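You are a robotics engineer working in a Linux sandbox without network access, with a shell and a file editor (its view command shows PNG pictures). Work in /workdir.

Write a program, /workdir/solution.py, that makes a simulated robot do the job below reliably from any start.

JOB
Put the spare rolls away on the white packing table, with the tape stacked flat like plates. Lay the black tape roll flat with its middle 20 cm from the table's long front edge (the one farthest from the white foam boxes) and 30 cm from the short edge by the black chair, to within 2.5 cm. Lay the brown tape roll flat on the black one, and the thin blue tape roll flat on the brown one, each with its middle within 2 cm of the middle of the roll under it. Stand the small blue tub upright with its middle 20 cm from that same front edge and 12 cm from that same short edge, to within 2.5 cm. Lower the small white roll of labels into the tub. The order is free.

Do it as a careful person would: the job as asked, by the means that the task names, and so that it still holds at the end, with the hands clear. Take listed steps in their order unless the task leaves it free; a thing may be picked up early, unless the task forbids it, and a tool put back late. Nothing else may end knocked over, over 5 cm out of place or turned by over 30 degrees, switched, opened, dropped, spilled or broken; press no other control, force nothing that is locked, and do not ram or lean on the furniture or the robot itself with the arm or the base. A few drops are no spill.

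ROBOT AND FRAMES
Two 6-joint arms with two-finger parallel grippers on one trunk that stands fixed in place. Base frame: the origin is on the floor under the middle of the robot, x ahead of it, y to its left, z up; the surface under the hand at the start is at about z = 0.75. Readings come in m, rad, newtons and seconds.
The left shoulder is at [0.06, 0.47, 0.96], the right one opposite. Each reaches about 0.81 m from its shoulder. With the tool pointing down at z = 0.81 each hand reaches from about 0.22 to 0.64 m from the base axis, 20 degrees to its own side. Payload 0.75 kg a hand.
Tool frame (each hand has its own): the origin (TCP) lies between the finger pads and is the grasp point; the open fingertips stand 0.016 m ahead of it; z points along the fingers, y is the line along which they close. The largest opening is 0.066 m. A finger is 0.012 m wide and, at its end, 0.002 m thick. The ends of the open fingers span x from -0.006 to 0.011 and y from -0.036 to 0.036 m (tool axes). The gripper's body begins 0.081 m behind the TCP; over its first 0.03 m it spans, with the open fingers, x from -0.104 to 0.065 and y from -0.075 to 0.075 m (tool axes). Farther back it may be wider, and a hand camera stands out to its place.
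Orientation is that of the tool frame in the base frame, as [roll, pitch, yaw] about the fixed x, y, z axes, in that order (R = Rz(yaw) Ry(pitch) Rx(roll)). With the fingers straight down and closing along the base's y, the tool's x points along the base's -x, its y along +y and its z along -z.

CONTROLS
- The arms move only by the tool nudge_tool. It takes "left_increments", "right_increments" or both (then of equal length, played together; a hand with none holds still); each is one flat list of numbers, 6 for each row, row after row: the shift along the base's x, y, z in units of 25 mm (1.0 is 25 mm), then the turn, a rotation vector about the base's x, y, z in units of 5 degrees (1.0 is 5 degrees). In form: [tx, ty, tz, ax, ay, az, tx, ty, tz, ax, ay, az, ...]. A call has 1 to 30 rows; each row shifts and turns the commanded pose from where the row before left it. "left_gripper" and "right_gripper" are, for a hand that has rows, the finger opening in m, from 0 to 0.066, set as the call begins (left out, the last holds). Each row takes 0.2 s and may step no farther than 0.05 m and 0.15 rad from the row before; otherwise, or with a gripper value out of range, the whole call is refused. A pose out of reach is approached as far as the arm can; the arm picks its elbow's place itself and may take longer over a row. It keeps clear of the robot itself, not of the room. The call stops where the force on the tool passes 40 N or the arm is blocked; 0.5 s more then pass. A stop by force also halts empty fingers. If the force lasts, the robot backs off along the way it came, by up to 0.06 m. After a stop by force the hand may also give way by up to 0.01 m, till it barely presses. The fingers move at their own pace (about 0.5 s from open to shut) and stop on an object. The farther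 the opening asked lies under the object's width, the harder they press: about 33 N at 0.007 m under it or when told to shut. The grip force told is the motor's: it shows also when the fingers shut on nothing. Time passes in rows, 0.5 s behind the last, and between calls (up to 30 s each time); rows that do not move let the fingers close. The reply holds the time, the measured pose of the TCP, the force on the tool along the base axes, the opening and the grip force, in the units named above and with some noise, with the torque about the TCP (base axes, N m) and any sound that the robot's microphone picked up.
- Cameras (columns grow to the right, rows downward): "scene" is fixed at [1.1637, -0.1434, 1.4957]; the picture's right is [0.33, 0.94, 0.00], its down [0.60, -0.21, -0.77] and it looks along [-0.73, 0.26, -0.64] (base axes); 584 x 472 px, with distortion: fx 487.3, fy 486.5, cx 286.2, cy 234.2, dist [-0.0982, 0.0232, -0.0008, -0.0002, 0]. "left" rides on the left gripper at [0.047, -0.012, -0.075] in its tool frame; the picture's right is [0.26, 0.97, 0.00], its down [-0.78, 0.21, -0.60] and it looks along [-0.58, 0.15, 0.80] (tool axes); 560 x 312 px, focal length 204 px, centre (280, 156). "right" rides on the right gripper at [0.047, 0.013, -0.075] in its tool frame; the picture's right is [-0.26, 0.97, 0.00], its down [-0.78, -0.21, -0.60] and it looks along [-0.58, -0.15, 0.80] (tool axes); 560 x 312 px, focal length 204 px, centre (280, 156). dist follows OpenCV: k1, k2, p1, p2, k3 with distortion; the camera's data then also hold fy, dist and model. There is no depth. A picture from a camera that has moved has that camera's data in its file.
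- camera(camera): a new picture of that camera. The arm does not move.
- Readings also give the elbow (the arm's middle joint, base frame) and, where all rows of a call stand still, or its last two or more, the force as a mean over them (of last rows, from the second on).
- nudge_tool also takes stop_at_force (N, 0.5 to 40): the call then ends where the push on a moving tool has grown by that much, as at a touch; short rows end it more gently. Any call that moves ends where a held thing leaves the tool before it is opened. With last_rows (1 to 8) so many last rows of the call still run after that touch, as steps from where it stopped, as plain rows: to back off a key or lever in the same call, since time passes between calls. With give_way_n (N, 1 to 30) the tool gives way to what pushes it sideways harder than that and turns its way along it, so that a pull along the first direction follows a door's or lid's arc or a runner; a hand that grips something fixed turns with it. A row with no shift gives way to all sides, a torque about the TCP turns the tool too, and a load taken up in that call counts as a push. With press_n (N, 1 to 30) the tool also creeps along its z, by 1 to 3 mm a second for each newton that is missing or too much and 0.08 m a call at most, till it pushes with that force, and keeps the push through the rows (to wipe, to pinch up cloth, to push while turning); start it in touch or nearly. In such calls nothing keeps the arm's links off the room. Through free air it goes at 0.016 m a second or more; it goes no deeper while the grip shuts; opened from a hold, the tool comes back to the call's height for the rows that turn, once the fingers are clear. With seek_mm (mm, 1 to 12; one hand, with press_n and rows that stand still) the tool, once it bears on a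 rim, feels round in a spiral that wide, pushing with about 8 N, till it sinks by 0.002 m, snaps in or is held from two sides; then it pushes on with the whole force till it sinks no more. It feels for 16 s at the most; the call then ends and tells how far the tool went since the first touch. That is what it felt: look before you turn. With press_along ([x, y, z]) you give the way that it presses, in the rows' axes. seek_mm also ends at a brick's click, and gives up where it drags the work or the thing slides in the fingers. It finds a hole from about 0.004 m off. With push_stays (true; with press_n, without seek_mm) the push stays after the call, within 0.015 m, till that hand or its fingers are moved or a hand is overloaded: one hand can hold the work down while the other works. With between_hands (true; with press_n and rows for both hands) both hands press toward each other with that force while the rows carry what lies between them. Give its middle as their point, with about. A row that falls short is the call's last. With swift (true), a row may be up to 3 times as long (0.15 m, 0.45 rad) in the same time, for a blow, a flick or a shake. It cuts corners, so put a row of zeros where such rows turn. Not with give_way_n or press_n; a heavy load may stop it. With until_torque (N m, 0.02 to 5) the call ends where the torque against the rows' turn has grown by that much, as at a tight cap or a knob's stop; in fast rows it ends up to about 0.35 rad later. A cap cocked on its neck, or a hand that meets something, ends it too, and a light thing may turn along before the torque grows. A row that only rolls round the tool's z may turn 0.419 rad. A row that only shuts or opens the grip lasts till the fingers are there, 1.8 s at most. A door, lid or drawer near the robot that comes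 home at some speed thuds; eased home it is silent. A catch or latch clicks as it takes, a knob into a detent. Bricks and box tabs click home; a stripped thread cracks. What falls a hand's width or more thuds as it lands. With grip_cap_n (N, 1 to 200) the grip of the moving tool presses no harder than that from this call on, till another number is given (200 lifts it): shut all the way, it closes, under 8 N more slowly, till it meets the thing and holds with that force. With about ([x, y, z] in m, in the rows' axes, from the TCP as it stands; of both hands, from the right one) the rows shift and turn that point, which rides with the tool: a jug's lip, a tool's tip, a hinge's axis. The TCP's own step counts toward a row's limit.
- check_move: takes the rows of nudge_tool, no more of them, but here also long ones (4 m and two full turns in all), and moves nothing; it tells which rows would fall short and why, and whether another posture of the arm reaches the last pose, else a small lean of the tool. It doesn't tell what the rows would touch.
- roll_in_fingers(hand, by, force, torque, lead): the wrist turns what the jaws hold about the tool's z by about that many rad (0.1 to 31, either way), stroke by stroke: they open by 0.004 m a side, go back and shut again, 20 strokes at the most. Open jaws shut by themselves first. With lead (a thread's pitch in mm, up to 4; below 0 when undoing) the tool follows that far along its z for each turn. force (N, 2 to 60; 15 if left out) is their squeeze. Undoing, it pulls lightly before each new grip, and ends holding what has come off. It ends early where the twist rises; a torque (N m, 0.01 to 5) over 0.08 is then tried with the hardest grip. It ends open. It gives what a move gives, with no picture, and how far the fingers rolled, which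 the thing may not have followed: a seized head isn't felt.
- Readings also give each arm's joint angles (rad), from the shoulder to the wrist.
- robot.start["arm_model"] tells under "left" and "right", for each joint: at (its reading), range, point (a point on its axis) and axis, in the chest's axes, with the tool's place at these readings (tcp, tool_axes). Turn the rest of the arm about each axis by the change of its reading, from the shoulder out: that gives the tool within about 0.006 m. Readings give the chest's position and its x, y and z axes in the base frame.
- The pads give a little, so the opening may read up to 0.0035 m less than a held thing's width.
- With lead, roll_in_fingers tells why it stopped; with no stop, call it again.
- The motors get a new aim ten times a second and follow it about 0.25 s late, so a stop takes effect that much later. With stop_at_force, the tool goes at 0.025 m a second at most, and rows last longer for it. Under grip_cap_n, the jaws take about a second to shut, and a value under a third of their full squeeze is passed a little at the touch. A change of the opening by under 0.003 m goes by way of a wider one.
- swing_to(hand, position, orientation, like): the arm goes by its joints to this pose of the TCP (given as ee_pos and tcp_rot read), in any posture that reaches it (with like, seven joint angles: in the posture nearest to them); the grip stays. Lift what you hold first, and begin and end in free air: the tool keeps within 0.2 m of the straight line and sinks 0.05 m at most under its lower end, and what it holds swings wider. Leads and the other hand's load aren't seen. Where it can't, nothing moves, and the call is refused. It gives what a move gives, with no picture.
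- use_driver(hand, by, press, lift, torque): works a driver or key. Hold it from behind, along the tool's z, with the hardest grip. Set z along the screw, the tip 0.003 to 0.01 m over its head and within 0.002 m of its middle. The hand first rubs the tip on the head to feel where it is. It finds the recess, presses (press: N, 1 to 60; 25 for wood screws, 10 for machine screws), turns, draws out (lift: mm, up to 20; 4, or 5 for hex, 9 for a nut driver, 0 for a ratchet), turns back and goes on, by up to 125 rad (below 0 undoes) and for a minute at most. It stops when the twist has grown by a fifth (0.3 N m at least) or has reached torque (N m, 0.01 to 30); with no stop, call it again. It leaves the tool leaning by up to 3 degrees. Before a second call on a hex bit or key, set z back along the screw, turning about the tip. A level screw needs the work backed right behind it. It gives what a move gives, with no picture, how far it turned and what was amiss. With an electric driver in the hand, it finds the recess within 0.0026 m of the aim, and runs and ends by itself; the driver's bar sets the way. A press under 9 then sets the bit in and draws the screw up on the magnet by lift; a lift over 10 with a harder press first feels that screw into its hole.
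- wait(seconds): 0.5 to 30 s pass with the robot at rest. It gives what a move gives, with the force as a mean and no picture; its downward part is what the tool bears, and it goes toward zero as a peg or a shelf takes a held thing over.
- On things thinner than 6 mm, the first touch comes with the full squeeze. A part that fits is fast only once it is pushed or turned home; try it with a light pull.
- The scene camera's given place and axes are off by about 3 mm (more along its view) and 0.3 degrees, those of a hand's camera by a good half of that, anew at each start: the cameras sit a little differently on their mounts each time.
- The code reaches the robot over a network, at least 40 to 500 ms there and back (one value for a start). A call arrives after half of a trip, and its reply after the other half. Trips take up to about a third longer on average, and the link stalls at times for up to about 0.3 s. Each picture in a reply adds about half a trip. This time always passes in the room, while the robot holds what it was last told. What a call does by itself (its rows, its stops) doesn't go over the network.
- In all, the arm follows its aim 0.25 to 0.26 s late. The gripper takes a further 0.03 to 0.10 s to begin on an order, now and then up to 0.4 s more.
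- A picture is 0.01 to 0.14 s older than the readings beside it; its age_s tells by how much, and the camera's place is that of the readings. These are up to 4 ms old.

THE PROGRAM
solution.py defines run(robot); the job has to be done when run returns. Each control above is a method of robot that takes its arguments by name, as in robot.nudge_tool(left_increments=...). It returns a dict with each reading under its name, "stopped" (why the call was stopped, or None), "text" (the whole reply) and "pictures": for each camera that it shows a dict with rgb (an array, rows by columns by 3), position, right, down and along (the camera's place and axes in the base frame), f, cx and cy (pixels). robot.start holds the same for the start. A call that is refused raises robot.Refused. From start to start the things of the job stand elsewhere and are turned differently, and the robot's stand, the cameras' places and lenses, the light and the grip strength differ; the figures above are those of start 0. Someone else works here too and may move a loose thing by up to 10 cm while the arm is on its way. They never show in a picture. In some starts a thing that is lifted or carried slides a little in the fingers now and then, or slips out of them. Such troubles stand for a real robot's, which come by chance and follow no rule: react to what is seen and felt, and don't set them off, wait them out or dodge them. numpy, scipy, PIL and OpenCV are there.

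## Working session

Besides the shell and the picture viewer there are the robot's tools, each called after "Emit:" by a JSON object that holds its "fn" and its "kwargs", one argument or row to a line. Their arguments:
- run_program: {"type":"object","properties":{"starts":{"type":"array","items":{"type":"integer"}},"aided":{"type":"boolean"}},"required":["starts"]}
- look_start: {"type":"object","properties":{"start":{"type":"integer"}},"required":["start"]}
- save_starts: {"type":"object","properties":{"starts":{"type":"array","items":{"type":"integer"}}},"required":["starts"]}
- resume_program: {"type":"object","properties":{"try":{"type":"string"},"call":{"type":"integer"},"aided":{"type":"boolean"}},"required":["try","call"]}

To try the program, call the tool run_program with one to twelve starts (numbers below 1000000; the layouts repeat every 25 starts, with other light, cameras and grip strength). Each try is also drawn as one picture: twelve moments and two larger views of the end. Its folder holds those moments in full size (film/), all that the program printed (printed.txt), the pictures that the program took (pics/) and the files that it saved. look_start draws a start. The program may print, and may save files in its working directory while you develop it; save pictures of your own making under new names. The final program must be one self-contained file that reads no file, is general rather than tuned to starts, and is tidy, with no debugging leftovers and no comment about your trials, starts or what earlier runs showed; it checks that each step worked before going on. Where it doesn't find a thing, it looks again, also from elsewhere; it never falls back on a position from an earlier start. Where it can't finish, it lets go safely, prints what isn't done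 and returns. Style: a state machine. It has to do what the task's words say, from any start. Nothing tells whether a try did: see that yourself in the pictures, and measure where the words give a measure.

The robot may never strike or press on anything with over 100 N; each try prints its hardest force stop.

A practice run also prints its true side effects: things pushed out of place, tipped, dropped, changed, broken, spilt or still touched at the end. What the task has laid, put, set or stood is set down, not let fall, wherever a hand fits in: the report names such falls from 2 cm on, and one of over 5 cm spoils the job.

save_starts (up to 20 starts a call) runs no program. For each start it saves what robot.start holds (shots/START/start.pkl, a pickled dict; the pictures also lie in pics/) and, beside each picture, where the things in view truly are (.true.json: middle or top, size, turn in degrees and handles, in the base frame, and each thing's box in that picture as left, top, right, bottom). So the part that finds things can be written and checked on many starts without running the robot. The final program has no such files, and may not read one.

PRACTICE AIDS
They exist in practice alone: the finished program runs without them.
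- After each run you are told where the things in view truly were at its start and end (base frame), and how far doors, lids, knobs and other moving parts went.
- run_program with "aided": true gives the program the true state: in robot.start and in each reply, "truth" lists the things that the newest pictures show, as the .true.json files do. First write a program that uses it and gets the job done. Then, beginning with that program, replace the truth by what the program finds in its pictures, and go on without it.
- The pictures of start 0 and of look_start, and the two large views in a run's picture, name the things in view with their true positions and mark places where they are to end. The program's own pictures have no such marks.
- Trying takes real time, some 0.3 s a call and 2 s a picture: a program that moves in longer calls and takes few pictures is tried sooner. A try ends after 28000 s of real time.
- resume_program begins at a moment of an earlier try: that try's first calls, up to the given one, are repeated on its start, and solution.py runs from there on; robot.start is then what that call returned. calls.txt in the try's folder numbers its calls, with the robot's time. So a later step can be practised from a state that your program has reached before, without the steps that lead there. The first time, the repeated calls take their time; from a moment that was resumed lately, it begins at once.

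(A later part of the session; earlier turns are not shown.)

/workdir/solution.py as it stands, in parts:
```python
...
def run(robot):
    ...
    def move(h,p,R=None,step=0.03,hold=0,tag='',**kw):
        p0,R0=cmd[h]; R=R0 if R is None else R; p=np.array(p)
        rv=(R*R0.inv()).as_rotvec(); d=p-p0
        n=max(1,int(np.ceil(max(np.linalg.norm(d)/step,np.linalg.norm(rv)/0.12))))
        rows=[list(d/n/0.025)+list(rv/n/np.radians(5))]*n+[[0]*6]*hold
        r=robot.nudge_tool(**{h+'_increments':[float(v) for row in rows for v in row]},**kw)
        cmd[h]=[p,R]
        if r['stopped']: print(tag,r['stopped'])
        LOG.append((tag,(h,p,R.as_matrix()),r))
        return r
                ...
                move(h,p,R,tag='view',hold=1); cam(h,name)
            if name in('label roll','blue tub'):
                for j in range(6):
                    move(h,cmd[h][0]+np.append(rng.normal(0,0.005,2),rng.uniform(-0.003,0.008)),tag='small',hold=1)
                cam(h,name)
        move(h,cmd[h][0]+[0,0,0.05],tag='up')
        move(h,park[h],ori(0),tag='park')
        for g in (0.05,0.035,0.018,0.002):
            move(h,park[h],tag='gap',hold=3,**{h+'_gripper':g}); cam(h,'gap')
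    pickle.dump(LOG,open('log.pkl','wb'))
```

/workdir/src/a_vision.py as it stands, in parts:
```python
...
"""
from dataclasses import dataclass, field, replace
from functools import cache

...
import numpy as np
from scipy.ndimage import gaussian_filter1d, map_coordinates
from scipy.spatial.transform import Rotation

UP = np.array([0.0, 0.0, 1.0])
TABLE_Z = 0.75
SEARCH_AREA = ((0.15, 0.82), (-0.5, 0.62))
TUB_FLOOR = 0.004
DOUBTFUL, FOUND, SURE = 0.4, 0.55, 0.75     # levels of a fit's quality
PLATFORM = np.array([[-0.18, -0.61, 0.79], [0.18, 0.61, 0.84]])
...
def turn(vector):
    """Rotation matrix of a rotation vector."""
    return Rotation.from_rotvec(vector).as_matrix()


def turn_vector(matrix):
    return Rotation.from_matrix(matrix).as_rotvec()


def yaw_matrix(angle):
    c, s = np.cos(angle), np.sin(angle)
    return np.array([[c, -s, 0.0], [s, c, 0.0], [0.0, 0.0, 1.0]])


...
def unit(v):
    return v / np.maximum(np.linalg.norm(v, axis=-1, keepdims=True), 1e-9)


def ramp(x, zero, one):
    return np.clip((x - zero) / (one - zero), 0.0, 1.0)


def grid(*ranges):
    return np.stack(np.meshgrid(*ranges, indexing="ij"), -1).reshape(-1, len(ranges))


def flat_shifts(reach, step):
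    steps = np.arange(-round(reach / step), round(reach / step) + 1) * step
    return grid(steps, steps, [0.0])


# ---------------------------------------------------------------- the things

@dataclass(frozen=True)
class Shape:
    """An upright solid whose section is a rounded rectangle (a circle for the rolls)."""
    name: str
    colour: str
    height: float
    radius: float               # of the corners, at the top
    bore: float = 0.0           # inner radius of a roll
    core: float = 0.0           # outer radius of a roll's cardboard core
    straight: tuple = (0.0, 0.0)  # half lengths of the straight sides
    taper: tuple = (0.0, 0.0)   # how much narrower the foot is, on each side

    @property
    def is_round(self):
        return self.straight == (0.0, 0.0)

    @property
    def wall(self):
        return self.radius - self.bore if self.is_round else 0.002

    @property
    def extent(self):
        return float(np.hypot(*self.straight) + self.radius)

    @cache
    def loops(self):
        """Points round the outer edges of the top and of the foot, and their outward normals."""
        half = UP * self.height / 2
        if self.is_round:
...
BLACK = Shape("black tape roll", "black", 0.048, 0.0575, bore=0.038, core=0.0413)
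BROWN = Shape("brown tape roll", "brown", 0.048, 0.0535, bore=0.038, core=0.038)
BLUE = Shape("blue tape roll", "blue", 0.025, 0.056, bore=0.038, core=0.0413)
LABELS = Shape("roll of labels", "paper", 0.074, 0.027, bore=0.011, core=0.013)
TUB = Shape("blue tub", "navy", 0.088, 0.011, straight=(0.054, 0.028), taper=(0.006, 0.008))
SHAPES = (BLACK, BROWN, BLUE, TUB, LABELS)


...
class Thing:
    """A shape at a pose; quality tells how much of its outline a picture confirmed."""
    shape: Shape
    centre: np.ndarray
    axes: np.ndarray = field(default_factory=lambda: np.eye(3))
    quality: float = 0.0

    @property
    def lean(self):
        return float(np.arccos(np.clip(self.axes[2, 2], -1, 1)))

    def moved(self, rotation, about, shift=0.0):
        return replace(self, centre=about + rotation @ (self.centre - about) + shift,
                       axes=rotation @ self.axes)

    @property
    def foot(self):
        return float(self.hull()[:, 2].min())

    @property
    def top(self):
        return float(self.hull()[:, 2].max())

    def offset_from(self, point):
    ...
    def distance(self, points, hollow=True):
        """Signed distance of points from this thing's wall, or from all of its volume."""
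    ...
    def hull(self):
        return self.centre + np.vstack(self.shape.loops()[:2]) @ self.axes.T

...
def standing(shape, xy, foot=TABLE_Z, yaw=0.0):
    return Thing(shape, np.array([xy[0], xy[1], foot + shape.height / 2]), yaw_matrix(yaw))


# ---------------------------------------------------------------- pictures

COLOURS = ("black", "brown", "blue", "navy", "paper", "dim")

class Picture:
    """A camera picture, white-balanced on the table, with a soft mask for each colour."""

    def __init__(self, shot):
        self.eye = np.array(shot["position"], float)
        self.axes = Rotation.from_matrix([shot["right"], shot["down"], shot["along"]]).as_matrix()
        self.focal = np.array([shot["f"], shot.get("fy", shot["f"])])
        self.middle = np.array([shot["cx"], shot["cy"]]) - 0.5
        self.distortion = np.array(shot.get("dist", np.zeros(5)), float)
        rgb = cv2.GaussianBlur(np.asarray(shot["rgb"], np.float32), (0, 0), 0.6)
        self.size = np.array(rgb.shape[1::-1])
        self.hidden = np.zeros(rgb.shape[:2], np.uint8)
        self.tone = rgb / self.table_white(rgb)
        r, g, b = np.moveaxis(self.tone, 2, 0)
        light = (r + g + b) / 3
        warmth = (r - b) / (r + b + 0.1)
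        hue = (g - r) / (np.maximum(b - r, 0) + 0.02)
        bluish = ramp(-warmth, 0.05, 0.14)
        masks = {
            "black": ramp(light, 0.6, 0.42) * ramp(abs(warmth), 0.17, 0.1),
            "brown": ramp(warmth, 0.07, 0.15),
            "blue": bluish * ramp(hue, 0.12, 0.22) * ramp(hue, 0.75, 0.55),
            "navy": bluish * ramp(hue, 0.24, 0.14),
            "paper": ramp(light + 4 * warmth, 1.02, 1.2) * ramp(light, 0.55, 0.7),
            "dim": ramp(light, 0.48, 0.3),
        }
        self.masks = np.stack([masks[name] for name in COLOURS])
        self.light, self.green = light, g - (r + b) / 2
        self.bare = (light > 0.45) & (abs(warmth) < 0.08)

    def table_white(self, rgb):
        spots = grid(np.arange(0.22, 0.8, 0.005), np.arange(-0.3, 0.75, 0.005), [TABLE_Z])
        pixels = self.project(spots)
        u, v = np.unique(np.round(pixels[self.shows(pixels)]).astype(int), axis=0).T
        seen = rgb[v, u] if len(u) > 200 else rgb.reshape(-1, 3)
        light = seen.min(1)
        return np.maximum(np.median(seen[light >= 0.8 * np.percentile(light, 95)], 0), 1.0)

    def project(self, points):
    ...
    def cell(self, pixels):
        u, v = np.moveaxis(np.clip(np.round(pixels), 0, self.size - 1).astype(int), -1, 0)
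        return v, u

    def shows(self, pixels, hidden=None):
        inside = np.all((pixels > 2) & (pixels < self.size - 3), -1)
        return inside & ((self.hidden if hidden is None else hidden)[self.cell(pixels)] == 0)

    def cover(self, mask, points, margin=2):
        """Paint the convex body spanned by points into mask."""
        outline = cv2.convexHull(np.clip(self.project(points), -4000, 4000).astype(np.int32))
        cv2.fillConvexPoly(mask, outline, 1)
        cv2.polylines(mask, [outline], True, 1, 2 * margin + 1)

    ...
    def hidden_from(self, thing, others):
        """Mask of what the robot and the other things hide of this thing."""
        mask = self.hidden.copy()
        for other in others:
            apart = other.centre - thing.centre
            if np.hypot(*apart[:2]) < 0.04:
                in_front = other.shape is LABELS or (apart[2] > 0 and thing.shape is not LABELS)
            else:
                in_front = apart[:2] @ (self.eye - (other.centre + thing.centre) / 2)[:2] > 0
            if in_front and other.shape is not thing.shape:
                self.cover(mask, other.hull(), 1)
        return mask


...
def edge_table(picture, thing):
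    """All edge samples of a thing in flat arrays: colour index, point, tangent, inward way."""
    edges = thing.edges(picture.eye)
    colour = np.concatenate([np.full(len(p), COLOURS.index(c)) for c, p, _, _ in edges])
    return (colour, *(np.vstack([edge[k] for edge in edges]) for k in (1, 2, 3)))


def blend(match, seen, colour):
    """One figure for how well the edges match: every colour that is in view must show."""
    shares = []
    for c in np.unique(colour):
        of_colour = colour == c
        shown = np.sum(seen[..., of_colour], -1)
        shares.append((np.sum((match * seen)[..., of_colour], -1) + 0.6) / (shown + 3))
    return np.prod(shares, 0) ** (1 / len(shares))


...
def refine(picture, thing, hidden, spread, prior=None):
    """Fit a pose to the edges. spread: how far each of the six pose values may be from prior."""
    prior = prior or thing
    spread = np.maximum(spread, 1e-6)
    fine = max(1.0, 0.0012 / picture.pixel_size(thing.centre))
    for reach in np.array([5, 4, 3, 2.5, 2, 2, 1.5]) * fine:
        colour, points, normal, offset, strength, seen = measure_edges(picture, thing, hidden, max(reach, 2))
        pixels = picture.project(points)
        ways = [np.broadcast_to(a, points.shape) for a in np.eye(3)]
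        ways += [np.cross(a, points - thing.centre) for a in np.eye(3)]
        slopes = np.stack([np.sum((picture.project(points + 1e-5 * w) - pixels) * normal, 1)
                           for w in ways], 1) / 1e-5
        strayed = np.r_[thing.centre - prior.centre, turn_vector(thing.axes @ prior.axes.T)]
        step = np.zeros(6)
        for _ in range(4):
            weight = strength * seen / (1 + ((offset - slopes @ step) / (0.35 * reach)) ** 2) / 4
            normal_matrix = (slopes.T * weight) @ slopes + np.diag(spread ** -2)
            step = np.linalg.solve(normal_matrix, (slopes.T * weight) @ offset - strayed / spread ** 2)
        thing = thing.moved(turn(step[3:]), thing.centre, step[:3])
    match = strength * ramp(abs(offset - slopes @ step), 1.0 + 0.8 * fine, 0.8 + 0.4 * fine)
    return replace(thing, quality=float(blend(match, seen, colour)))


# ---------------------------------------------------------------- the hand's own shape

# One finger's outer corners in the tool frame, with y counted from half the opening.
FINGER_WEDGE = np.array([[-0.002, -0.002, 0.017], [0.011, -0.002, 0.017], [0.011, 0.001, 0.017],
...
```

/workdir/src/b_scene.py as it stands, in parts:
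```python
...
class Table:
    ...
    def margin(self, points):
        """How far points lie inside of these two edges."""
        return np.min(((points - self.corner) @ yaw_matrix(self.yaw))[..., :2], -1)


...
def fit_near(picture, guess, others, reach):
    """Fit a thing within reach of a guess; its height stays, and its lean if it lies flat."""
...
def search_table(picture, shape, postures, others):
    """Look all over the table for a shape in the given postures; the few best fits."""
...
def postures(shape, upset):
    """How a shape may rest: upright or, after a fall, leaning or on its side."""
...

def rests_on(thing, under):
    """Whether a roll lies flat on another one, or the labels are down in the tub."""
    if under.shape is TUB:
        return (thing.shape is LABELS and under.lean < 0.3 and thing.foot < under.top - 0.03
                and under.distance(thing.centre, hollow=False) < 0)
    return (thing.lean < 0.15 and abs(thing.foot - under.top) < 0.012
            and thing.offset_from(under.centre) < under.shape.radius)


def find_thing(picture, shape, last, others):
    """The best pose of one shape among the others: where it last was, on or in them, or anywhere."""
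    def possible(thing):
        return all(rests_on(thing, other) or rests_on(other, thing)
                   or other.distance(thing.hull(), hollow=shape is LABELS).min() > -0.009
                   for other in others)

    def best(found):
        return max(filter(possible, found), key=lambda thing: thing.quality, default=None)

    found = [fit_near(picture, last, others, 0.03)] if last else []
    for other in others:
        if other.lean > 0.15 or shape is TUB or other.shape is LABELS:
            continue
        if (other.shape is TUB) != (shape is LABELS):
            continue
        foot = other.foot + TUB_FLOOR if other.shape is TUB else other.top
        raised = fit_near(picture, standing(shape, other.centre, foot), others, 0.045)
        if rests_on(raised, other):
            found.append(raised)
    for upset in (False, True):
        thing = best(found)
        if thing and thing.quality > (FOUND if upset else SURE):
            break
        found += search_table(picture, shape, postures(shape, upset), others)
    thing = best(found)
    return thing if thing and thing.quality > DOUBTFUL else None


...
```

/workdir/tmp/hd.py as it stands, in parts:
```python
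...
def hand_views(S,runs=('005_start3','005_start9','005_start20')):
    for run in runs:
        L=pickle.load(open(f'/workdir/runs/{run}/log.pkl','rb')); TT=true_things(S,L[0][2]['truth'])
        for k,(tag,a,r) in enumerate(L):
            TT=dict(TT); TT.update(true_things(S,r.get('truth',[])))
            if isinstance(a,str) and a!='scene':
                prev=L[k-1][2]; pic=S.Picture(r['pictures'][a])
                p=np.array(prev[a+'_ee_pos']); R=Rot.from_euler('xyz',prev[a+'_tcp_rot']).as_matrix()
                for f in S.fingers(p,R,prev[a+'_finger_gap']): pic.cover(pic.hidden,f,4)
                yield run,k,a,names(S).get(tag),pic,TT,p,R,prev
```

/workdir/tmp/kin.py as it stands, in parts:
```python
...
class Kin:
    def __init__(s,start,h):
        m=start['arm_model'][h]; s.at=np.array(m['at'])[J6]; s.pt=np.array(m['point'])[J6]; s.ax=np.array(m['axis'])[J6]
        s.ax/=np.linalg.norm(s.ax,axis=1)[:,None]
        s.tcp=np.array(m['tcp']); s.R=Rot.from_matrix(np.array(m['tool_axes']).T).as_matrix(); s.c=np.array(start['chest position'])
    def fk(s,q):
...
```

```bash
cd /workdir
python - <<'EOF'
s=open('src/a_vision.py').read()
s=s.replace('''from scipy.ndimage import gaussian_filter1d, map_coordinates
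''','''from scipy.ndimage import gaussian_filter1d, map_coordinates, maximum_filter1d
from scipy.optimize import least_squares
''')
s=s.replace('''from dataclasses import dataclass, field, replace
''','''from collections import Counter
from dataclasses import dataclass, field, replace
''')
s=s.replace('''def yaw_matrix(angle):
    c, s = np.cos(angle), np.sin(angle)
    return np.array([[c, -s, 0.0], [s, c, 0.0], [0.0, 0.0, 1.0]])
''','''def turn_about(axis, angle):
    """Rotation matrices about the x, y or z axis (0, 1 or 2) for any array of angles."""
    i, j = (axis + 1) % 3, (axis + 2) % 3
    matrix = np.zeros(np.shape(angle) + (3, 3))
    matrix[..., axis, axis] = 1
    matrix[..., i, i] = matrix[..., j, j] = np.cos(angle)
    matrix[..., j, i], matrix[..., i, j] = np.sin(angle), -np.sin(angle)
    return matrix


def yaw_matrix(angle):
    return turn_about(2, angle)
''')
s=s.replace('''    return grid(steps, steps, [0.0])

''','''    return grid(steps, steps, [0.0])


def frame(axes, position):
    """Poses as 4 x 4 matrices."""
    pose = np.zeros(np.broadcast_shapes(np.shape(axes)[:-2], np.shape(position)[:-1]) + (4, 4))
    pose[..., :3, :3], pose[..., :3, 3], pose[..., 3, 3] = axes, position, 1
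    return pose


def shifted(pose, shift):
    return frame(pose[..., :3, :3], pose[..., :3, 3] + shift)


def backed_off(pose, distance):
    """A tool pose drawn back along its fingers."""
    return shifted(pose, -distance * pose[..., :3, 2])


def placed_at(pose, points):
    return points @ np.swapaxes(pose[..., :3, :3], -1, -2) + pose[..., None, :3, 3]


def step_between(a, b):
    """Shift and rotation vector from pose a to pose b."""
    return b[:3, 3] - a[:3, 3], turn_vector(b[:3, :3] @ a[:3, :3].T)


def poses_between(a, b, parts):
    shift, rotation = step_between(a, b)
    return frame(turn(parts[:, None] * rotation) @ a[:3, :3], a[:3, 3] + parts[:, None] * shift)

''',1)
s=s.replace('''    """A shape at a pose; quality tells how much of its outline a picture confirmed."""''',
'''    """A shape at a pose, how much of its edges lay in view, and how well those matched."""''')
s=s.replace('''    quality: float = 0.0

''','''    quality: float = 0.0
    shown: float = 0.0

    @property
    def pose(self):
        return frame(self.axes, self.centre)

    def at(self, pose):
        return replace(self, centre=pose[:3, 3], axes=pose[:3, :3])

''',1)
s=s.replace('''    def __init__(self, shot):
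        self.eye = np.array(shot["position"], float)
        self.axes = Rotation.from_matrix([shot["right"], shot["down"], shot["along"]]).as_matrix()
''','''    def __init__(self, shot):
        self.eye = np.array(shot["position"], float)
        self.axes = Rotation.from_matrix([shot["right"], shot["down"], shot["along"]]).as_matrix()
''')
s=s.replace('''    def table_white(self, rgb):''','''    def correct(self, motion):
        """Move the camera to where it truly is."""
        self.eye, self.axes = placed_at(motion, self.eye[None])[0], self.axes @ motion[:3, :3].T

    def table_white(self, rgb):''')
s=s.replace('''            if in_front and other.shape is not thing.shape:
                self.cover(mask, other.hull(), 1)
        return mask
''','''            if in_front:
                self.cover(mask, other.hull(), 1)
            elif thing.shape in TAPES and rests_on(thing, other):
                seam = thing.shape.loops()[2] * thing.shape.bore - UP * thing.shape.height / 2
                cv2.polylines(mask, [self.project(placed_at(thing.pose, seam)).astype(np.int32)], True, 1, 5)
        return mask
''')
s=s.replace('''SHAPES = (BLACK, BROWN, BLUE, TUB, LABELS)
''','''TAPES = (BLACK, BROWN, BLUE)
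SHAPES = (*TAPES, TUB, LABELS)
''')
s=s.replace('''def blend(match, seen, colour):
    """One figure for how well the edges match: every colour that is in view must show."""
    shares = []
    for c in np.unique(colour):
        of_colour = colour == c
        shown = np.sum(seen[..., of_colour], -1)
        shares.append((np.sum((match * seen)[..., of_colour], -1) + 0.6) / (shown + 3))
    return np.prod(shares, 0) ** (1 / len(shares))
''','''def blend(match, seen, colour):
    """One figure for how well the edges match: every colour that is in view must show."""
    of_colour = colour[:, None] == np.unique(colour)
    shown = (1.0 * seen) @ of_colour
    share = ((match * seen) @ of_colour + 0.6) / (shown + 3)
    weight = shown / (shown + 4) + 0.01
    return np.exp(np.sum(weight * np.log(share), -1) / weight.sum(-1))
''')
s=s.replace('''    return replace(thing, quality=float(blend(match, seen, colour)))
''','''    return replace(thing, quality=float(blend(match, seen, colour)), shown=float(seen.mean()))
''')
a=s.index("\n\n# ---------------------------------------------------------------- the hand's own shape")
s=s[:a]
b=open('src/b_scene.py').read()
i=b.index('def rests_on'); j=b.index('def find_thing(')
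s=s.replace('''

# ---------------------------------------------------------------- pictures''','''

'''+b[i:j]+'''# ---------------------------------------------------------------- pictures''')
open('src/b_scene.py','w').write(b[:i]+b[j:])
open('src/a_vision.py','w').write(s)
EOF
cat > src/c_arm.py <<'EOF'


# ---------------------------------------------------------------- the arms

# One finger's outer corners in the tool frame, with y counted from half the opening.
FINGER_WEDGE = np.array([[-0.002, -0.002, 0.017], [0.011, -0.002, 0.017], [0.011, 0.001, 0.017],
                         [-0.002, 0.001, 0.017], [0.02, 0.003, -0.031], [0.02, 0.026, -0.031],
                         [-0.012, 0.026, -0.031], [-0.021, 0.006, -0.056], [-0.021, 0.028, -0.056],
                         [0.02, 0.028, -0.062], [0.02, 0.007, -0.062], [0.0, 0.007, -0.075]])
FINGER_KNUCKLE = np.array([[x, y, z] for y in (0.005, 0.028) for x, z in
                           ((0.02, -0.036), (0.026, -0.043), (0.0285, -0.05), (0.026, -0.056),
                            (0.021, -0.06), (0.0, -0.075), (0.0, -0.04))])
HAND_BOXES = (grid([-0.035, 0.035], [-0.078, 0.078], [-0.075, -0.125]),
              grid([-0.107, 0.07], [-0.035, 0.035], [-0.075, -0.15]),
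              grid([-0.045, 0.045], [-0.04, 0.04], [-0.12, -0.23]))
TOOL_IN_WRIST = np.array([[0.0, 0.0, 1.0], [0.0, 1.0, 0.0], [-1.0, 0.0, 0.0]])
# Joints: waist, lift of the upper arm, bend of the elbow, then the wrist's roll, pitch and twist.
FRICTION = np.array([0.003, 0.02, 0.009, 0.002, 0.004, 0.002])      # how far each trails its aim
ERROR_SPREAD = np.r_[np.radians([1, 0.7, 0.7, 3, 2, 3]), 0.01, 0.01]
LONGEST_REACH = 0.598
WIDE_OPEN = 0.066
TRAVEL_Z = 1.0


def on_both_fingers(points, opening):
    return [(points + [0, opening / 2, 0]) * [1, side, 1] for side in (1, -1)]


class Arm:
    """One arm. Its poses are given in the scene camera's frame.

    The joints' readings are off by errors that the hand camera's sightings reveal,
    and the joints trail their aims, so every aim leads by the friction and the sag.
    """

    def __init__(self, robot, side):
        self.robot, self.side = robot, side
        model = robot.start["arm_model"][side]
        points = np.array([*model["point"], model["tcp"]]) + robot.start["chest position"]
        self.shoulder = points[1]
        self.upper, self.fore, self.hand = np.linalg.norm(np.diff(points[1::2], axis=0), axis=1)
        self.outward = np.sign(self.shoulder[1])
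        self.errors = np.zeros(8)       # six joint errors, and the shift to the scene camera's frame
        self.sightings = []
        self.heading, self.sag = np.zeros(6), np.zeros(6)
        self.take(robot.start)
        self.aim = self.reading
        self.parked = False

    def take(self, reply):
        axes = Rotation.from_euler("xyz", reply[self.side + "_tcp_rot"]).as_matrix()
        self.reading = frame(axes, reply[self.side + "_ee_pos"])
        self.joints = self.solve(self.reading)
        self.gap = reply[self.side + "_finger_gap"]

    # -- geometry

    def forward(self, joints):
        waist, lift, bend, roll, pitch, twist = np.moveaxis(joints, -1, 0)
        upper = yaw_matrix(waist) @ turn_about(1, -lift)
        fore = upper @ turn_about(1, bend)
        axes = fore @ turn_about(0, roll) @ turn_about(1, pitch) @ turn_about(0, twist) @ TOOL_IN_WRIST
        return frame(axes, self.shoulder + self.upper * upper[..., 0] + self.fore * fore[..., 0]
                     + self.hand * axes[..., 2])

    def wrist_from_shoulder(self, pose):
        return backed_off(pose, self.hand)[..., :3, 3] - self.shoulder

    def solve(self, pose, limit=0.605):
        """Joints for tool poses; a wrist beyond the limit is drawn in at the same height."""
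        x, y, z = np.moveaxis(self.wrist_from_shoulder(pose), -1, 0)
        out = np.minimum(np.hypot(x, y), np.sqrt(np.maximum(limit ** 2 - z * z, 0.01)))
        cosine = (out * out + z * z - self.upper ** 2 - self.fore ** 2) / (2 * self.upper * self.fore)
        waist, bend = np.arctan2(y, x), np.arccos(np.clip(cosine, -1, 1))
        lift = np.arctan2(z, out) + np.arctan2(self.fore * np.sin(bend),
                                               self.upper + self.fore * np.cos(bend))
        m = turn_about(1, lift - bend) @ yaw_matrix(-waist) @ pose[..., :3, :3] @ TOOL_IN_WRIST.T
        return np.stack([waist, lift, bend, np.arctan2(m[..., 1, 0], -m[..., 2, 0]),
                         np.arccos(np.clip(m[..., 0, 0], -1, 1)),
                         np.arctan2(m[..., 0, 1], m[..., 0, 2])], -1)

    def true_pose(self, joints, errors):
        return shifted(self.forward(joints + errors[:6]), np.r_[errors[6:], 0])

    @property
    def pose(self):
        return self.true_pose(self.joints, self.errors)

    def joints_for(self, pose):
        return self.solve(shifted(pose, -np.r_[self.errors[6:], 0]), LONGEST_REACH) - self.errors[:6]

    def strain(self, pose):
        """How awkward tool poses are for this arm; infinite where it cannot take them."""
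        _, lift, _, roll, pitch, twist = np.moveaxis(self.joints_for(pose), -1, 0)
        reach = np.linalg.norm(self.wrist_from_shoulder(pose) - np.r_[self.errors[6:], 0], axis=-1)
        room = np.linalg.norm(pose[..., :2, 3] - self.shoulder[:2], axis=-1)
        limits = np.stack([(reach - 0.545) / 0.048, (0.24 - room) / 0.07, (0.28 - lift) / 0.095,
                           (pitch - 1.9) / 0.22, (0.7 - pitch) / 0.35, (abs(roll) - 0.8) / 0.8,
                           (abs(twist) - 2.2) / 0.65])
        tilt = np.arccos(np.clip(-pose[..., 2, 2], -1, 1))
        cost = np.sum(np.maximum(limits, 0) ** 2, 0) + 0.8 * tilt ** 2 + 0.1 * roll ** 2 + 0.03 * twist ** 2
        return np.where(limits.max(0) > 1, np.inf, cost)

    def finger_parts(self):
        return [placed_at(self.pose, finger) for part in (FINGER_WEDGE, FINGER_KNUCKLE)
                for finger in on_both_fingers(part, self.gap)]

    def body_parts(self):
        """Convex bodies that enclose the whole arm."""
        waist, lift = self.joints[:2]
        elbow = self.shoulder + self.upper * (yaw_matrix(waist) @ turn_about(1, -lift))[:, 0]
        chain = self.shoulder - 0.1 * UP, self.shoulder, elbow, backed_off(self.pose, self.hand)[:3, 3]
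        ball = 0.06 * unit(grid(*[[-1.0, 0.0, 1.0]] * 3))
        links = [np.vstack([a + ball, b + ball]) for a, b in zip(chain, chain[1:])]
        return links + [placed_at(self.pose, box) for box in HAND_BOXES] + self.finger_parts()

    # -- the hand camera

    def picture(self):
        picture = Picture(self.robot.camera(camera=self.side)["pictures"][self.side])
        picture.correct(self.pose @ np.linalg.inv(self.reading))
        for part in self.finger_parts():
            picture.cover(picture.hidden, part, 4)
        return picture

    def calibrate(self, picture, pairs):
        """Fit the errors to all things seen so far; pairs hold (seen by the hand, known)."""
        before = self.pose
        for seen, known in pairs:
            loose = {TUB: [0.005, 0.005, 0.003, 0.03, 0.03, 0.06],
                     LABELS: [0.003, 0.003, 0.003, 0.08, 0.08, np.inf]}
            spread = np.array(loose.get(seen.shape, [0.003, 0.003, 0.002, 0.015, 0.015, np.inf]))
            self.sightings.append((self.joints, np.linalg.inv(before) @ seen.pose, known.pose,
                                   spread / seen.shown))
        if not pairs:
            return
        joints, in_tool, known, spread = (np.array(column) for column in zip(*self.sightings))

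        def misfit(scaled):
            seen = self.true_pose(joints, scaled * ERROR_SPREAD) @ in_tool
            turned = turn_vector(seen[:, :3, :3] @ np.swapaxes(known[:, :3, :3], 1, 2))
            return np.r_[scaled, (np.c_[seen[:, :3, 3] - known[:, :3, 3], turned] / spread).ravel()]

        self.errors = least_squares(misfit, self.errors / ERROR_SPREAD, loss="soft_l1").x * ERROR_SPREAD
        picture.correct(self.pose @ np.linalg.inv(before))

    # -- moving

    def send(self, aims, opening=None):
        """Play the aims as rows. False if the robot stopped on the way."""
        rows = []
        for aim in aims:
            shift, rotation = step_between(self.aim, aim)
            parts = int(max(np.linalg.norm(shift) / 0.048, np.linalg.norm(rotation) / 0.145)) + 1
            rows += [np.r_[shift / 0.025, rotation / np.radians(5)] / parts] * parts
            self.aim = aim
        grip = {} if opening is None else {self.side + "_gripper": opening}
        for first in range(0, len(rows), 30):
            increments = {self.side + "_increments": np.concatenate(rows[first:first + 30]).tolist()}
            reply = self.robot.nudge_tool(**increments, **grip)
            self.take(reply)
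            if reply["stopped"]:
                self.aim, self.heading = self.forward(self.joints + self.sag), np.zeros(6)
                return False
        return True

    def drive(self, path, free=True):
        """Go through joint readings. In free air the miss at the end tells the sag."""
        aims, anchor = [], self.joints
        for joints in path:
            moving = abs(joints - anchor) > 0.002
            self.heading = np.where(moving, np.sign(joints - anchor), self.heading)
            anchor = np.where(moving, joints, anchor)
            aims.append(self.forward(joints + self.sag + self.heading * FRICTION))
        self.parked = False
        if not self.send(aims):
            return False
        if free:
            self.sag = np.clip(self.sag + path[-1] - self.joints, -0.12, 0.12)
        return True

    def go(self, *poses, pace=0.02, free=True):
        """Go in straight lines, at pace metres a row."""
        path, last = [], self.pose
        for pose in poses:
            shift, rotation = step_between(last, pose)
            rows = int(max(np.linalg.norm(shift), 0.25 * np.linalg.norm(rotation)) / pace) + 1
            path += list(self.joints_for(poses_between(last, pose, np.arange(1, rows + 1) / rows)))
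            last = pose
        return self.drive(path, free)

    def miss(self, pose):
        return pose[:3, 3] - self.pose[:3, 3]

    def settle(self, pose, within=0.0025):
        """Go to a pose in free air and correct what is left."""
        for _ in range(4):
            if not self.go(pose, pace=0.015):
                return False
            if np.linalg.norm(self.miss(pose)) < within:
                break
        return np.linalg.norm(self.miss(pose)) < 0.008

    def swing(self, joints):
        """Turn the joints evenly; for the long ways high above the table."""
        change = joints - self.joints
        shift, _ = step_between(self.reading, self.forward(joints))
        rows = int(max(abs(change).max(), abs(change[0] - change[5]), 3 * np.linalg.norm(shift)) / 0.12) + 1
        return self.drive(self.joints + np.outer(np.arange(1, rows + 1) / rows, change))

    def high_above(self, pose):
        return shifted(pose, UP * max(TRAVEL_Z - pose[2, 3], 0))

    def travel(self, pose):
        """Go up, across and down to a pose."""
        if self.pose[2, 3] < TRAVEL_Z - 0.03 and not self.go(self.high_above(self.pose), pace=0.035):
            return False
        return self.swing(self.joints_for(self.high_above(pose))) and self.go(pose, pace=0.03)

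    def pointing_down(self, waist, out, height):
        axes = yaw_matrix(waist)
        position = self.shoulder + out * axes[:, 0] + UP * (height - self.shoulder[2])
        return frame(axes * [-1, 1, -1], position)

    def park(self):
        """Fold the arm beside the robot, out of the scene camera's and the other arm's way."""
        if not self.parked:
            self.parked = self.travel(self.pointing_down(self.outward * 1.45, 0.22, TRAVEL_Z + 0.03))
        return self.parked

    def grip(self, opening):
        """Set the fingers, with the arm at ease where it stands."""
        at_ease = self.forward(self.joints + self.sag + self.heading * FRICTION)
        return self.send([at_ease] * 4, opening)
EOF
cat > src/d_plan.py <<'EOF'


# ---------------------------------------------------------------- planning

HOVER = 0.1         # how far back along the fingers a grasp begins
CARRY_GAP = 0.025   # kept between a carried thing and all else
OPENING = {BLACK: 0.046, BROWN: 0.044, BLUE: 0.046, TUB: 0.036, LABELS: WIDE_OPEN}
GRIP_DEPTH = {BLACK: 0.016, BROWN: 0.016, BLUE: 0.003, TUB: 0.013, LABELS: 0.012}


@cache
def grasps(shape):
    """Tool poses in a thing's frame: across the labels, or on the wall of a tape roll or the tub."""
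    top = UP * (shape.height / 2 - GRIP_DEPTH[shape])
    tilts = turn_about(1, np.pi + np.radians(np.arange(-50, 51, 10)))
    if shape is LABELS:
        holds = [frame(yaw_matrix(a), top) for a in np.radians(np.arange(0, 360, 15))]
    else:
        holds = []
        for angle in np.radians(np.arange(0, 360, 15 if shape.is_round else 90)):
            axes = yaw_matrix(angle)
            out = axes[:, 1]
            taper = abs(out[:2]) @ shape.taper / shape.height
            wall = abs(out[:2]) @ shape.straight + shape.radius - shape.wall / 2 - taper * GRIP_DEPTH[shape]
            holds += [frame(axes @ turn_about(0, -taper) @ yaw_matrix(side), top + wall * out)
                      for side in (0, np.pi)]
    return (np.array(holds)[:, None] @ frame(tilts, np.zeros(3))).reshape(-1, 4, 4)


def hand_points(opening):
    """Points on the outside of the fingers, and on the underside of the hand, in the tool frame."""
    parts = np.linspace(0, 1, 4)[:, None]
    flanks = [FINGER_WEDGE[a] + parts * (FINGER_WEDGE[b] - FINGER_WEDGE[a]) for a, b in ((2, 5), (3, 6))]
    finger = np.vstack([*flanks, FINGER_WEDGE[7:9], FINGER_KNUCKLE[[2, 9]]])
    body = [grid([-0.03, 0.03], np.linspace(-0.075, 0.075, 5), [-0.08]),
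            grid([-0.104, -0.07, 0.065], [-0.03, 0.03], [-0.08, -0.13])]
    return np.vstack(on_both_fingers(finger, opening)), np.vstack(body)


@dataclass
class Surroundings:
    """What a hand or a carried thing must keep clear of."""
    things: list
    clutter: np.ndarray     # distance from unknown things over the table's grid

    def without(self, *shapes):
        return replace(self, things=[thing for thing in self.things if thing.shape not in shapes])

    def from_solids(self, points):
        outside = np.maximum(PLATFORM[0] - UP - points, points - PLATFORM[1])
        gaps = [np.linalg.norm(np.maximum(outside, 0), axis=-1)]
        return np.min(gaps + [thing.distance(points, hollow=False) for thing in self.things], 0)

    def from_clutter(self, points):
        """Unknown things are taken for heaps that rise from their outline."""
        cells = (points[..., :2] - np.array(SEARCH_AREA)[:, 0]) / CELL
        flat = map_coordinates(self.clutter, np.moveaxis(cells, -1, 0), order=1, mode="nearest")
        return np.maximum(flat, 0.7 * (points[..., 2] - TABLE_Z - 0.02 + flat))

    def crowding(self, poses, opening):
        """How tight it is for the hand at these poses; infinite where it would touch."""
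        fingers, body = (placed_at(poses, points) for points in hand_points(opening))
        hand = np.concatenate([fingers, body], -2)
        gap = np.minimum(self.from_solids(hand).min(-1), body[..., 2].min(-1) - TABLE_Z - 0.008)
        cost = 2 * ramp(gap, 0.03, 0.004) ** 2 + ramp(self.from_clutter(hand).min(-1), 0.025, -0.01) ** 2
        return np.where((gap < 0.004) | (fingers[..., 2].min(-1) < TABLE_Z - 0.002), np.inf, cost)


@dataclass
class Goal:
    """Where the middle of a shape's foot is to rest, and on or in which thing."""
    shape: Shape
    foot: np.ndarray
    under: Thing = None
    final: bool = True
    best_yaw: float = None

    def pose(self, yaw):
        return frame(yaw_matrix(yaw), self.foot + UP * self.shape.height / 2)

    def thing(self, yaw=0.0):
        return standing(self.shape, self.foot, self.foot[2], yaw)


def pick_costs(arm, thing, around):
    """The cost of each grasp of a thing."""
    poses = thing.pose @ grasps(thing.shape)
    cost = arm.strain(poses)
    cost += 0.3 * np.minimum(arm.strain(shifted(poses, 0.06 * UP)), 5)
    cost += 0.3 * np.minimum(arm.strain(backed_off(poses, HOVER)), 5)
    able = np.isfinite(cost)
    opening = OPENING[thing.shape]
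    cost[able] += np.maximum(around.crowding(poses[able], opening),
                             around.crowding(backed_off(poses[able], 0.05), opening))
    return cost


def place_costs(arm, goal, holds, start, around):
    """Yaws at the goal, and the cost of each hold with each yaw; start holds the tool's poses before."""
    yaws = np.radians(np.arange(0, 360, 10))
    poses = goal.pose(yaws) @ holds[:, None]
    rise = 0.11 if goal.under and goal.under.shape is TUB else 0.04
    cost = arm.strain(poses) + 0.5 * arm.strain(shifted(poses, rise * UP))
    twisted = abs(arm.joints_for(poses)[..., 5] - arm.joints_for(start)[:, None, 5])
    cost += np.where(twisted < 2.0, 0.15 * twisted ** 2, np.inf)
    if goal.best_yaw is not None:
        cost += np.sin(yaws - goal.best_yaw) ** 2
    if goal.under and goal.under.shape is TUB:
        across = abs(poses[..., :3, 1] @ goal.under.axes[:, 1])
        cost += np.where(across < 0.3, 10 * across ** 2, np.inf)
    if goal.under:
        around = around.without(goal.under.shape)
    if not goal.shape.is_round:
        gap = around.from_solids(placed_at(goal.pose(yaws), Thing(goal.shape, np.zeros(3)).hull())).min(-1)
        cost += np.where(gap > 0.004, 2 * ramp(gap, 0.03, 0.004) ** 2, np.inf)
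    able = np.isfinite(cost)
    cost[able] += around.crowding(poses[able], OPENING[goal.shape])
    return yaws, cost


@dataclass
class Move:
    """One thing to be taken from where it is to a goal."""
    arm: Arm
    thing: Thing
    goal: Goal
    hold: np.ndarray    # the tool's pose in the thing's frame
    yaw: float          # of the thing at the goal
    cost: float

    @property
    def grasp(self):
        return self.thing.pose @ self.hold

    @property
    def place(self):
        return self.goal.pose(self.yaw) @ self.hold


def plan_move(arms, thing, goal, around, failed=()):
    """The easiest way for one of the arms, unlike the failed grasps, or None."""
    around = around.without(thing.shape)
    moves = []
    for arm in arms:
        pick = pick_costs(arm, thing, around)
        holds, pick = grasps(thing.shape)[np.isfinite(pick)], pick[np.isfinite(pick)]
        if not len(holds):
            continue
        start = thing.pose @ holds
        for grasp in failed:
            pick += 0.6 * ramp(np.linalg.norm(start - grasp, axis=(1, 2)), 1.0, 0.2)
        yaws, cost = place_costs(arm, goal, holds, start, around)
        cost += pick[:, None]
        i, j = np.unravel_index(np.argmin(cost), cost.shape)
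        if np.isfinite(cost[i, j]):
            moves.append(Move(arm, thing, goal, holds[i], yaws[j], cost[i, j]))
    return min(moves, key=lambda move: move.cost, default=None)


def free_spots(shape, table, around, keep_free, cost):
    """Goals on bare table for a thing that has to wait, the cheapest first and well spread."""
    spots = grid(*(np.arange(low, high, 0.02) for low, high in SEARCH_AREA), [TABLE_Z])
    around = replace(around, things=around.without(shape).things + keep_free)
    room = np.min([table.margin(spots) + 0.01, around.from_clutter(spots),
                   around.from_solids(spots + 0.02 * UP)], 0) - shape.extent
    spots, room = spots[room > 0.02], room[room > 0.02]
    chosen = []
    for spot in spots[np.argsort(cost(spots) - 2 * np.minimum(room, 0.05))]:
        if all(np.linalg.norm(spot - other) > 0.07 for other in chosen):
            chosen.append(spot)
    return [Goal(shape, spot, final=False) for spot in chosen[:6]]


def route(move, around):
    """A low way for the loaded hand that ends above the goal, round or over what stands between."""
    start, end = move.arm.pose, move.place
    way = (end - start)[:3, 3] * [1, 1, 0]
    load = placed_at(np.linalg.inv(move.hold), Thing(move.thing.shape, np.zeros(3)).hull()[::3])
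    points = np.vstack([load, *hand_points(move.arm.gap)])
    parts = np.linspace(0, 1, int(np.linalg.norm(way) / 0.025) + 4)
    lifts = np.arange(0, 0.25, 0.01)
    routes = []
    for swerve in np.array([0, 0.2, -0.2, 0.4, -0.4]):
        poses = shifted(poses_between(start, end, parts),
                        np.outer(swerve * np.sin(np.pi * parts), np.cross(UP, way)))
        lowest = placed_at(poses, points)[..., 2].min(-1)
        poses = shifted(poses, np.outer(TABLE_Z + CARRY_GAP - lowest, UP))
        swept = placed_at(shifted(poses[:, None], np.outer(lifts, UP)), points)
        blocked = np.minimum(around.from_solids(swept), around.from_clutter(swept) + 0.01).min(-1) < CARRY_GAP
        lift = maximum_filter1d(np.max(blocked * (lifts + 0.01), 1), 3)
        poses = shifted(poses, np.outer(lift, UP))
        cost = lift.mean() + 0.03 * abs(swerve) + 0.02 * np.minimum(move.arm.strain(poses), 5).max()
        routes.append((cost, poses))
    return min(routes, key=lambda route: route[0])[1]
EOF
python - <<'EOF'
b=open('/workdir/src/b_scene.py').read()
i=b.index('def find_thing(')
b=b[:i]+'''def in_view(picture, thing, others):
    """The share of a thing's edges that the picture can show."""
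    pixels = picture.project(edge_table(picture, thing)[1])
    return picture.shows(pixels, picture.hidden_from(thing, others)).mean()


def find_thing(picture, shape, last, others):
    """The best pose of one shape among the others: where it last was, on or in them, or anywhere."""
    def possible(thing):
        return thing.shown > 0.15 and all(
            rests_on(thing, other) or rests_on(other, thing)
            or other.distance(thing.hull(), hollow=shape is LABELS).min() > -0.009 for other in others)

    def best(found):
        return max(filter(possible, found), key=lambda thing: thing.quality + 0.2 * thing.shown,
                   default=None)

    found = [fit_near(picture, last, others, 0.01)] if last else []
    if found and found[0].quality > SURE and possible(found[0]):
        return found[0]
    for other in others:
        if other.lean > 0.15 or shape is TUB or other.shape is LABELS:
            continue
        if (other.shape is TUB) != (shape is LABELS):
            continue
        foot = other.foot + TUB_FLOOR if other.shape is TUB else other.top
        raised = fit_near(picture, standing(shape, other.centre, foot), others, 0.045)
        if rests_on(raised, other):
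            found.append(raised)
    for upset in (False, True):
        thing = best(found)
        if thing and thing.quality > (FOUND if upset else SURE):
            break
        found += [thing for thing in search_table(picture, shape, postures(shape, upset), others)
                  if thing.shown > 0.35]
    thing = best(found)
    return thing if thing and thing.quality > DOUBTFUL else None


def find_things(picture, shapes, last):
    """The shapes in a picture; one that is hidden stays where it last was, with nothing shown.

    A second round follows a change, since it then knows better what hides what.
    """
    things = dict(last)
    for _ in range(2):
        before = dict(things)
        for shape in shapes:
            hint = things.pop(shape, None) or last.get(shape)
            others = list(things.values())
            if hint and in_view(picture, hint, others) < 0.2:
                things[shape] = replace(hint, shown=0.0)
            elif thing := find_thing(picture, shape, hint, others):
                things[shape] = thing
        if not changes(before, things):
            break
    return things


def changes(before, after):
    """The shapes that came, went or moved."""
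    return [shape for shape in SHAPES if (shape in before) != (shape in after) or shape in before
            and np.linalg.norm(before[shape].centre - after[shape].centre) > 0.012]


def find_clutter(picture, table, things):
    """Over a grid on the table, the distance from whatever else shows there (below 0 inside it)."""
    hidden = picture.hidden.copy()
    for thing in things:
        picture.cover(hidden, thing.hull(), 5)
    xs, ys = (np.arange(low, high + 0.1, CELL) for low, high in SEARCH_AREA)
    spots = grid(xs, ys, [TABLE_Z + 0.01])
    pixels = picture.project(spots)
    covered = cv2.erode((~picture.bare).astype(np.uint8), np.ones((3, 3), np.uint8))
    taken = picture.shows(pixels, hidden) & (covered[picture.cell(pixels)] > 0) & (table.margin(spots) > 0.03)
    taken = taken.reshape(len(xs), len(ys)).astype(np.uint8)
    outside, inside = (cv2.distanceTransform(mask, cv2.DIST_L2, 5) for mask in (1 - taken, taken))
    return np.clip(CELL * (outside - inside), -0.1, 1.0)
'''
open('/workdir/src/b_scene.py','w').write(b)
s=open('/workdir/src/a_vision.py').read()
s=s.replace("TUB_FLOOR = 0.004\n","CELL = 0.01\nTUB_FLOOR = 0.004\n")
open('/workdir/src/a_vision.py','w').write(s)
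EOF
```

```text
(no output)
```

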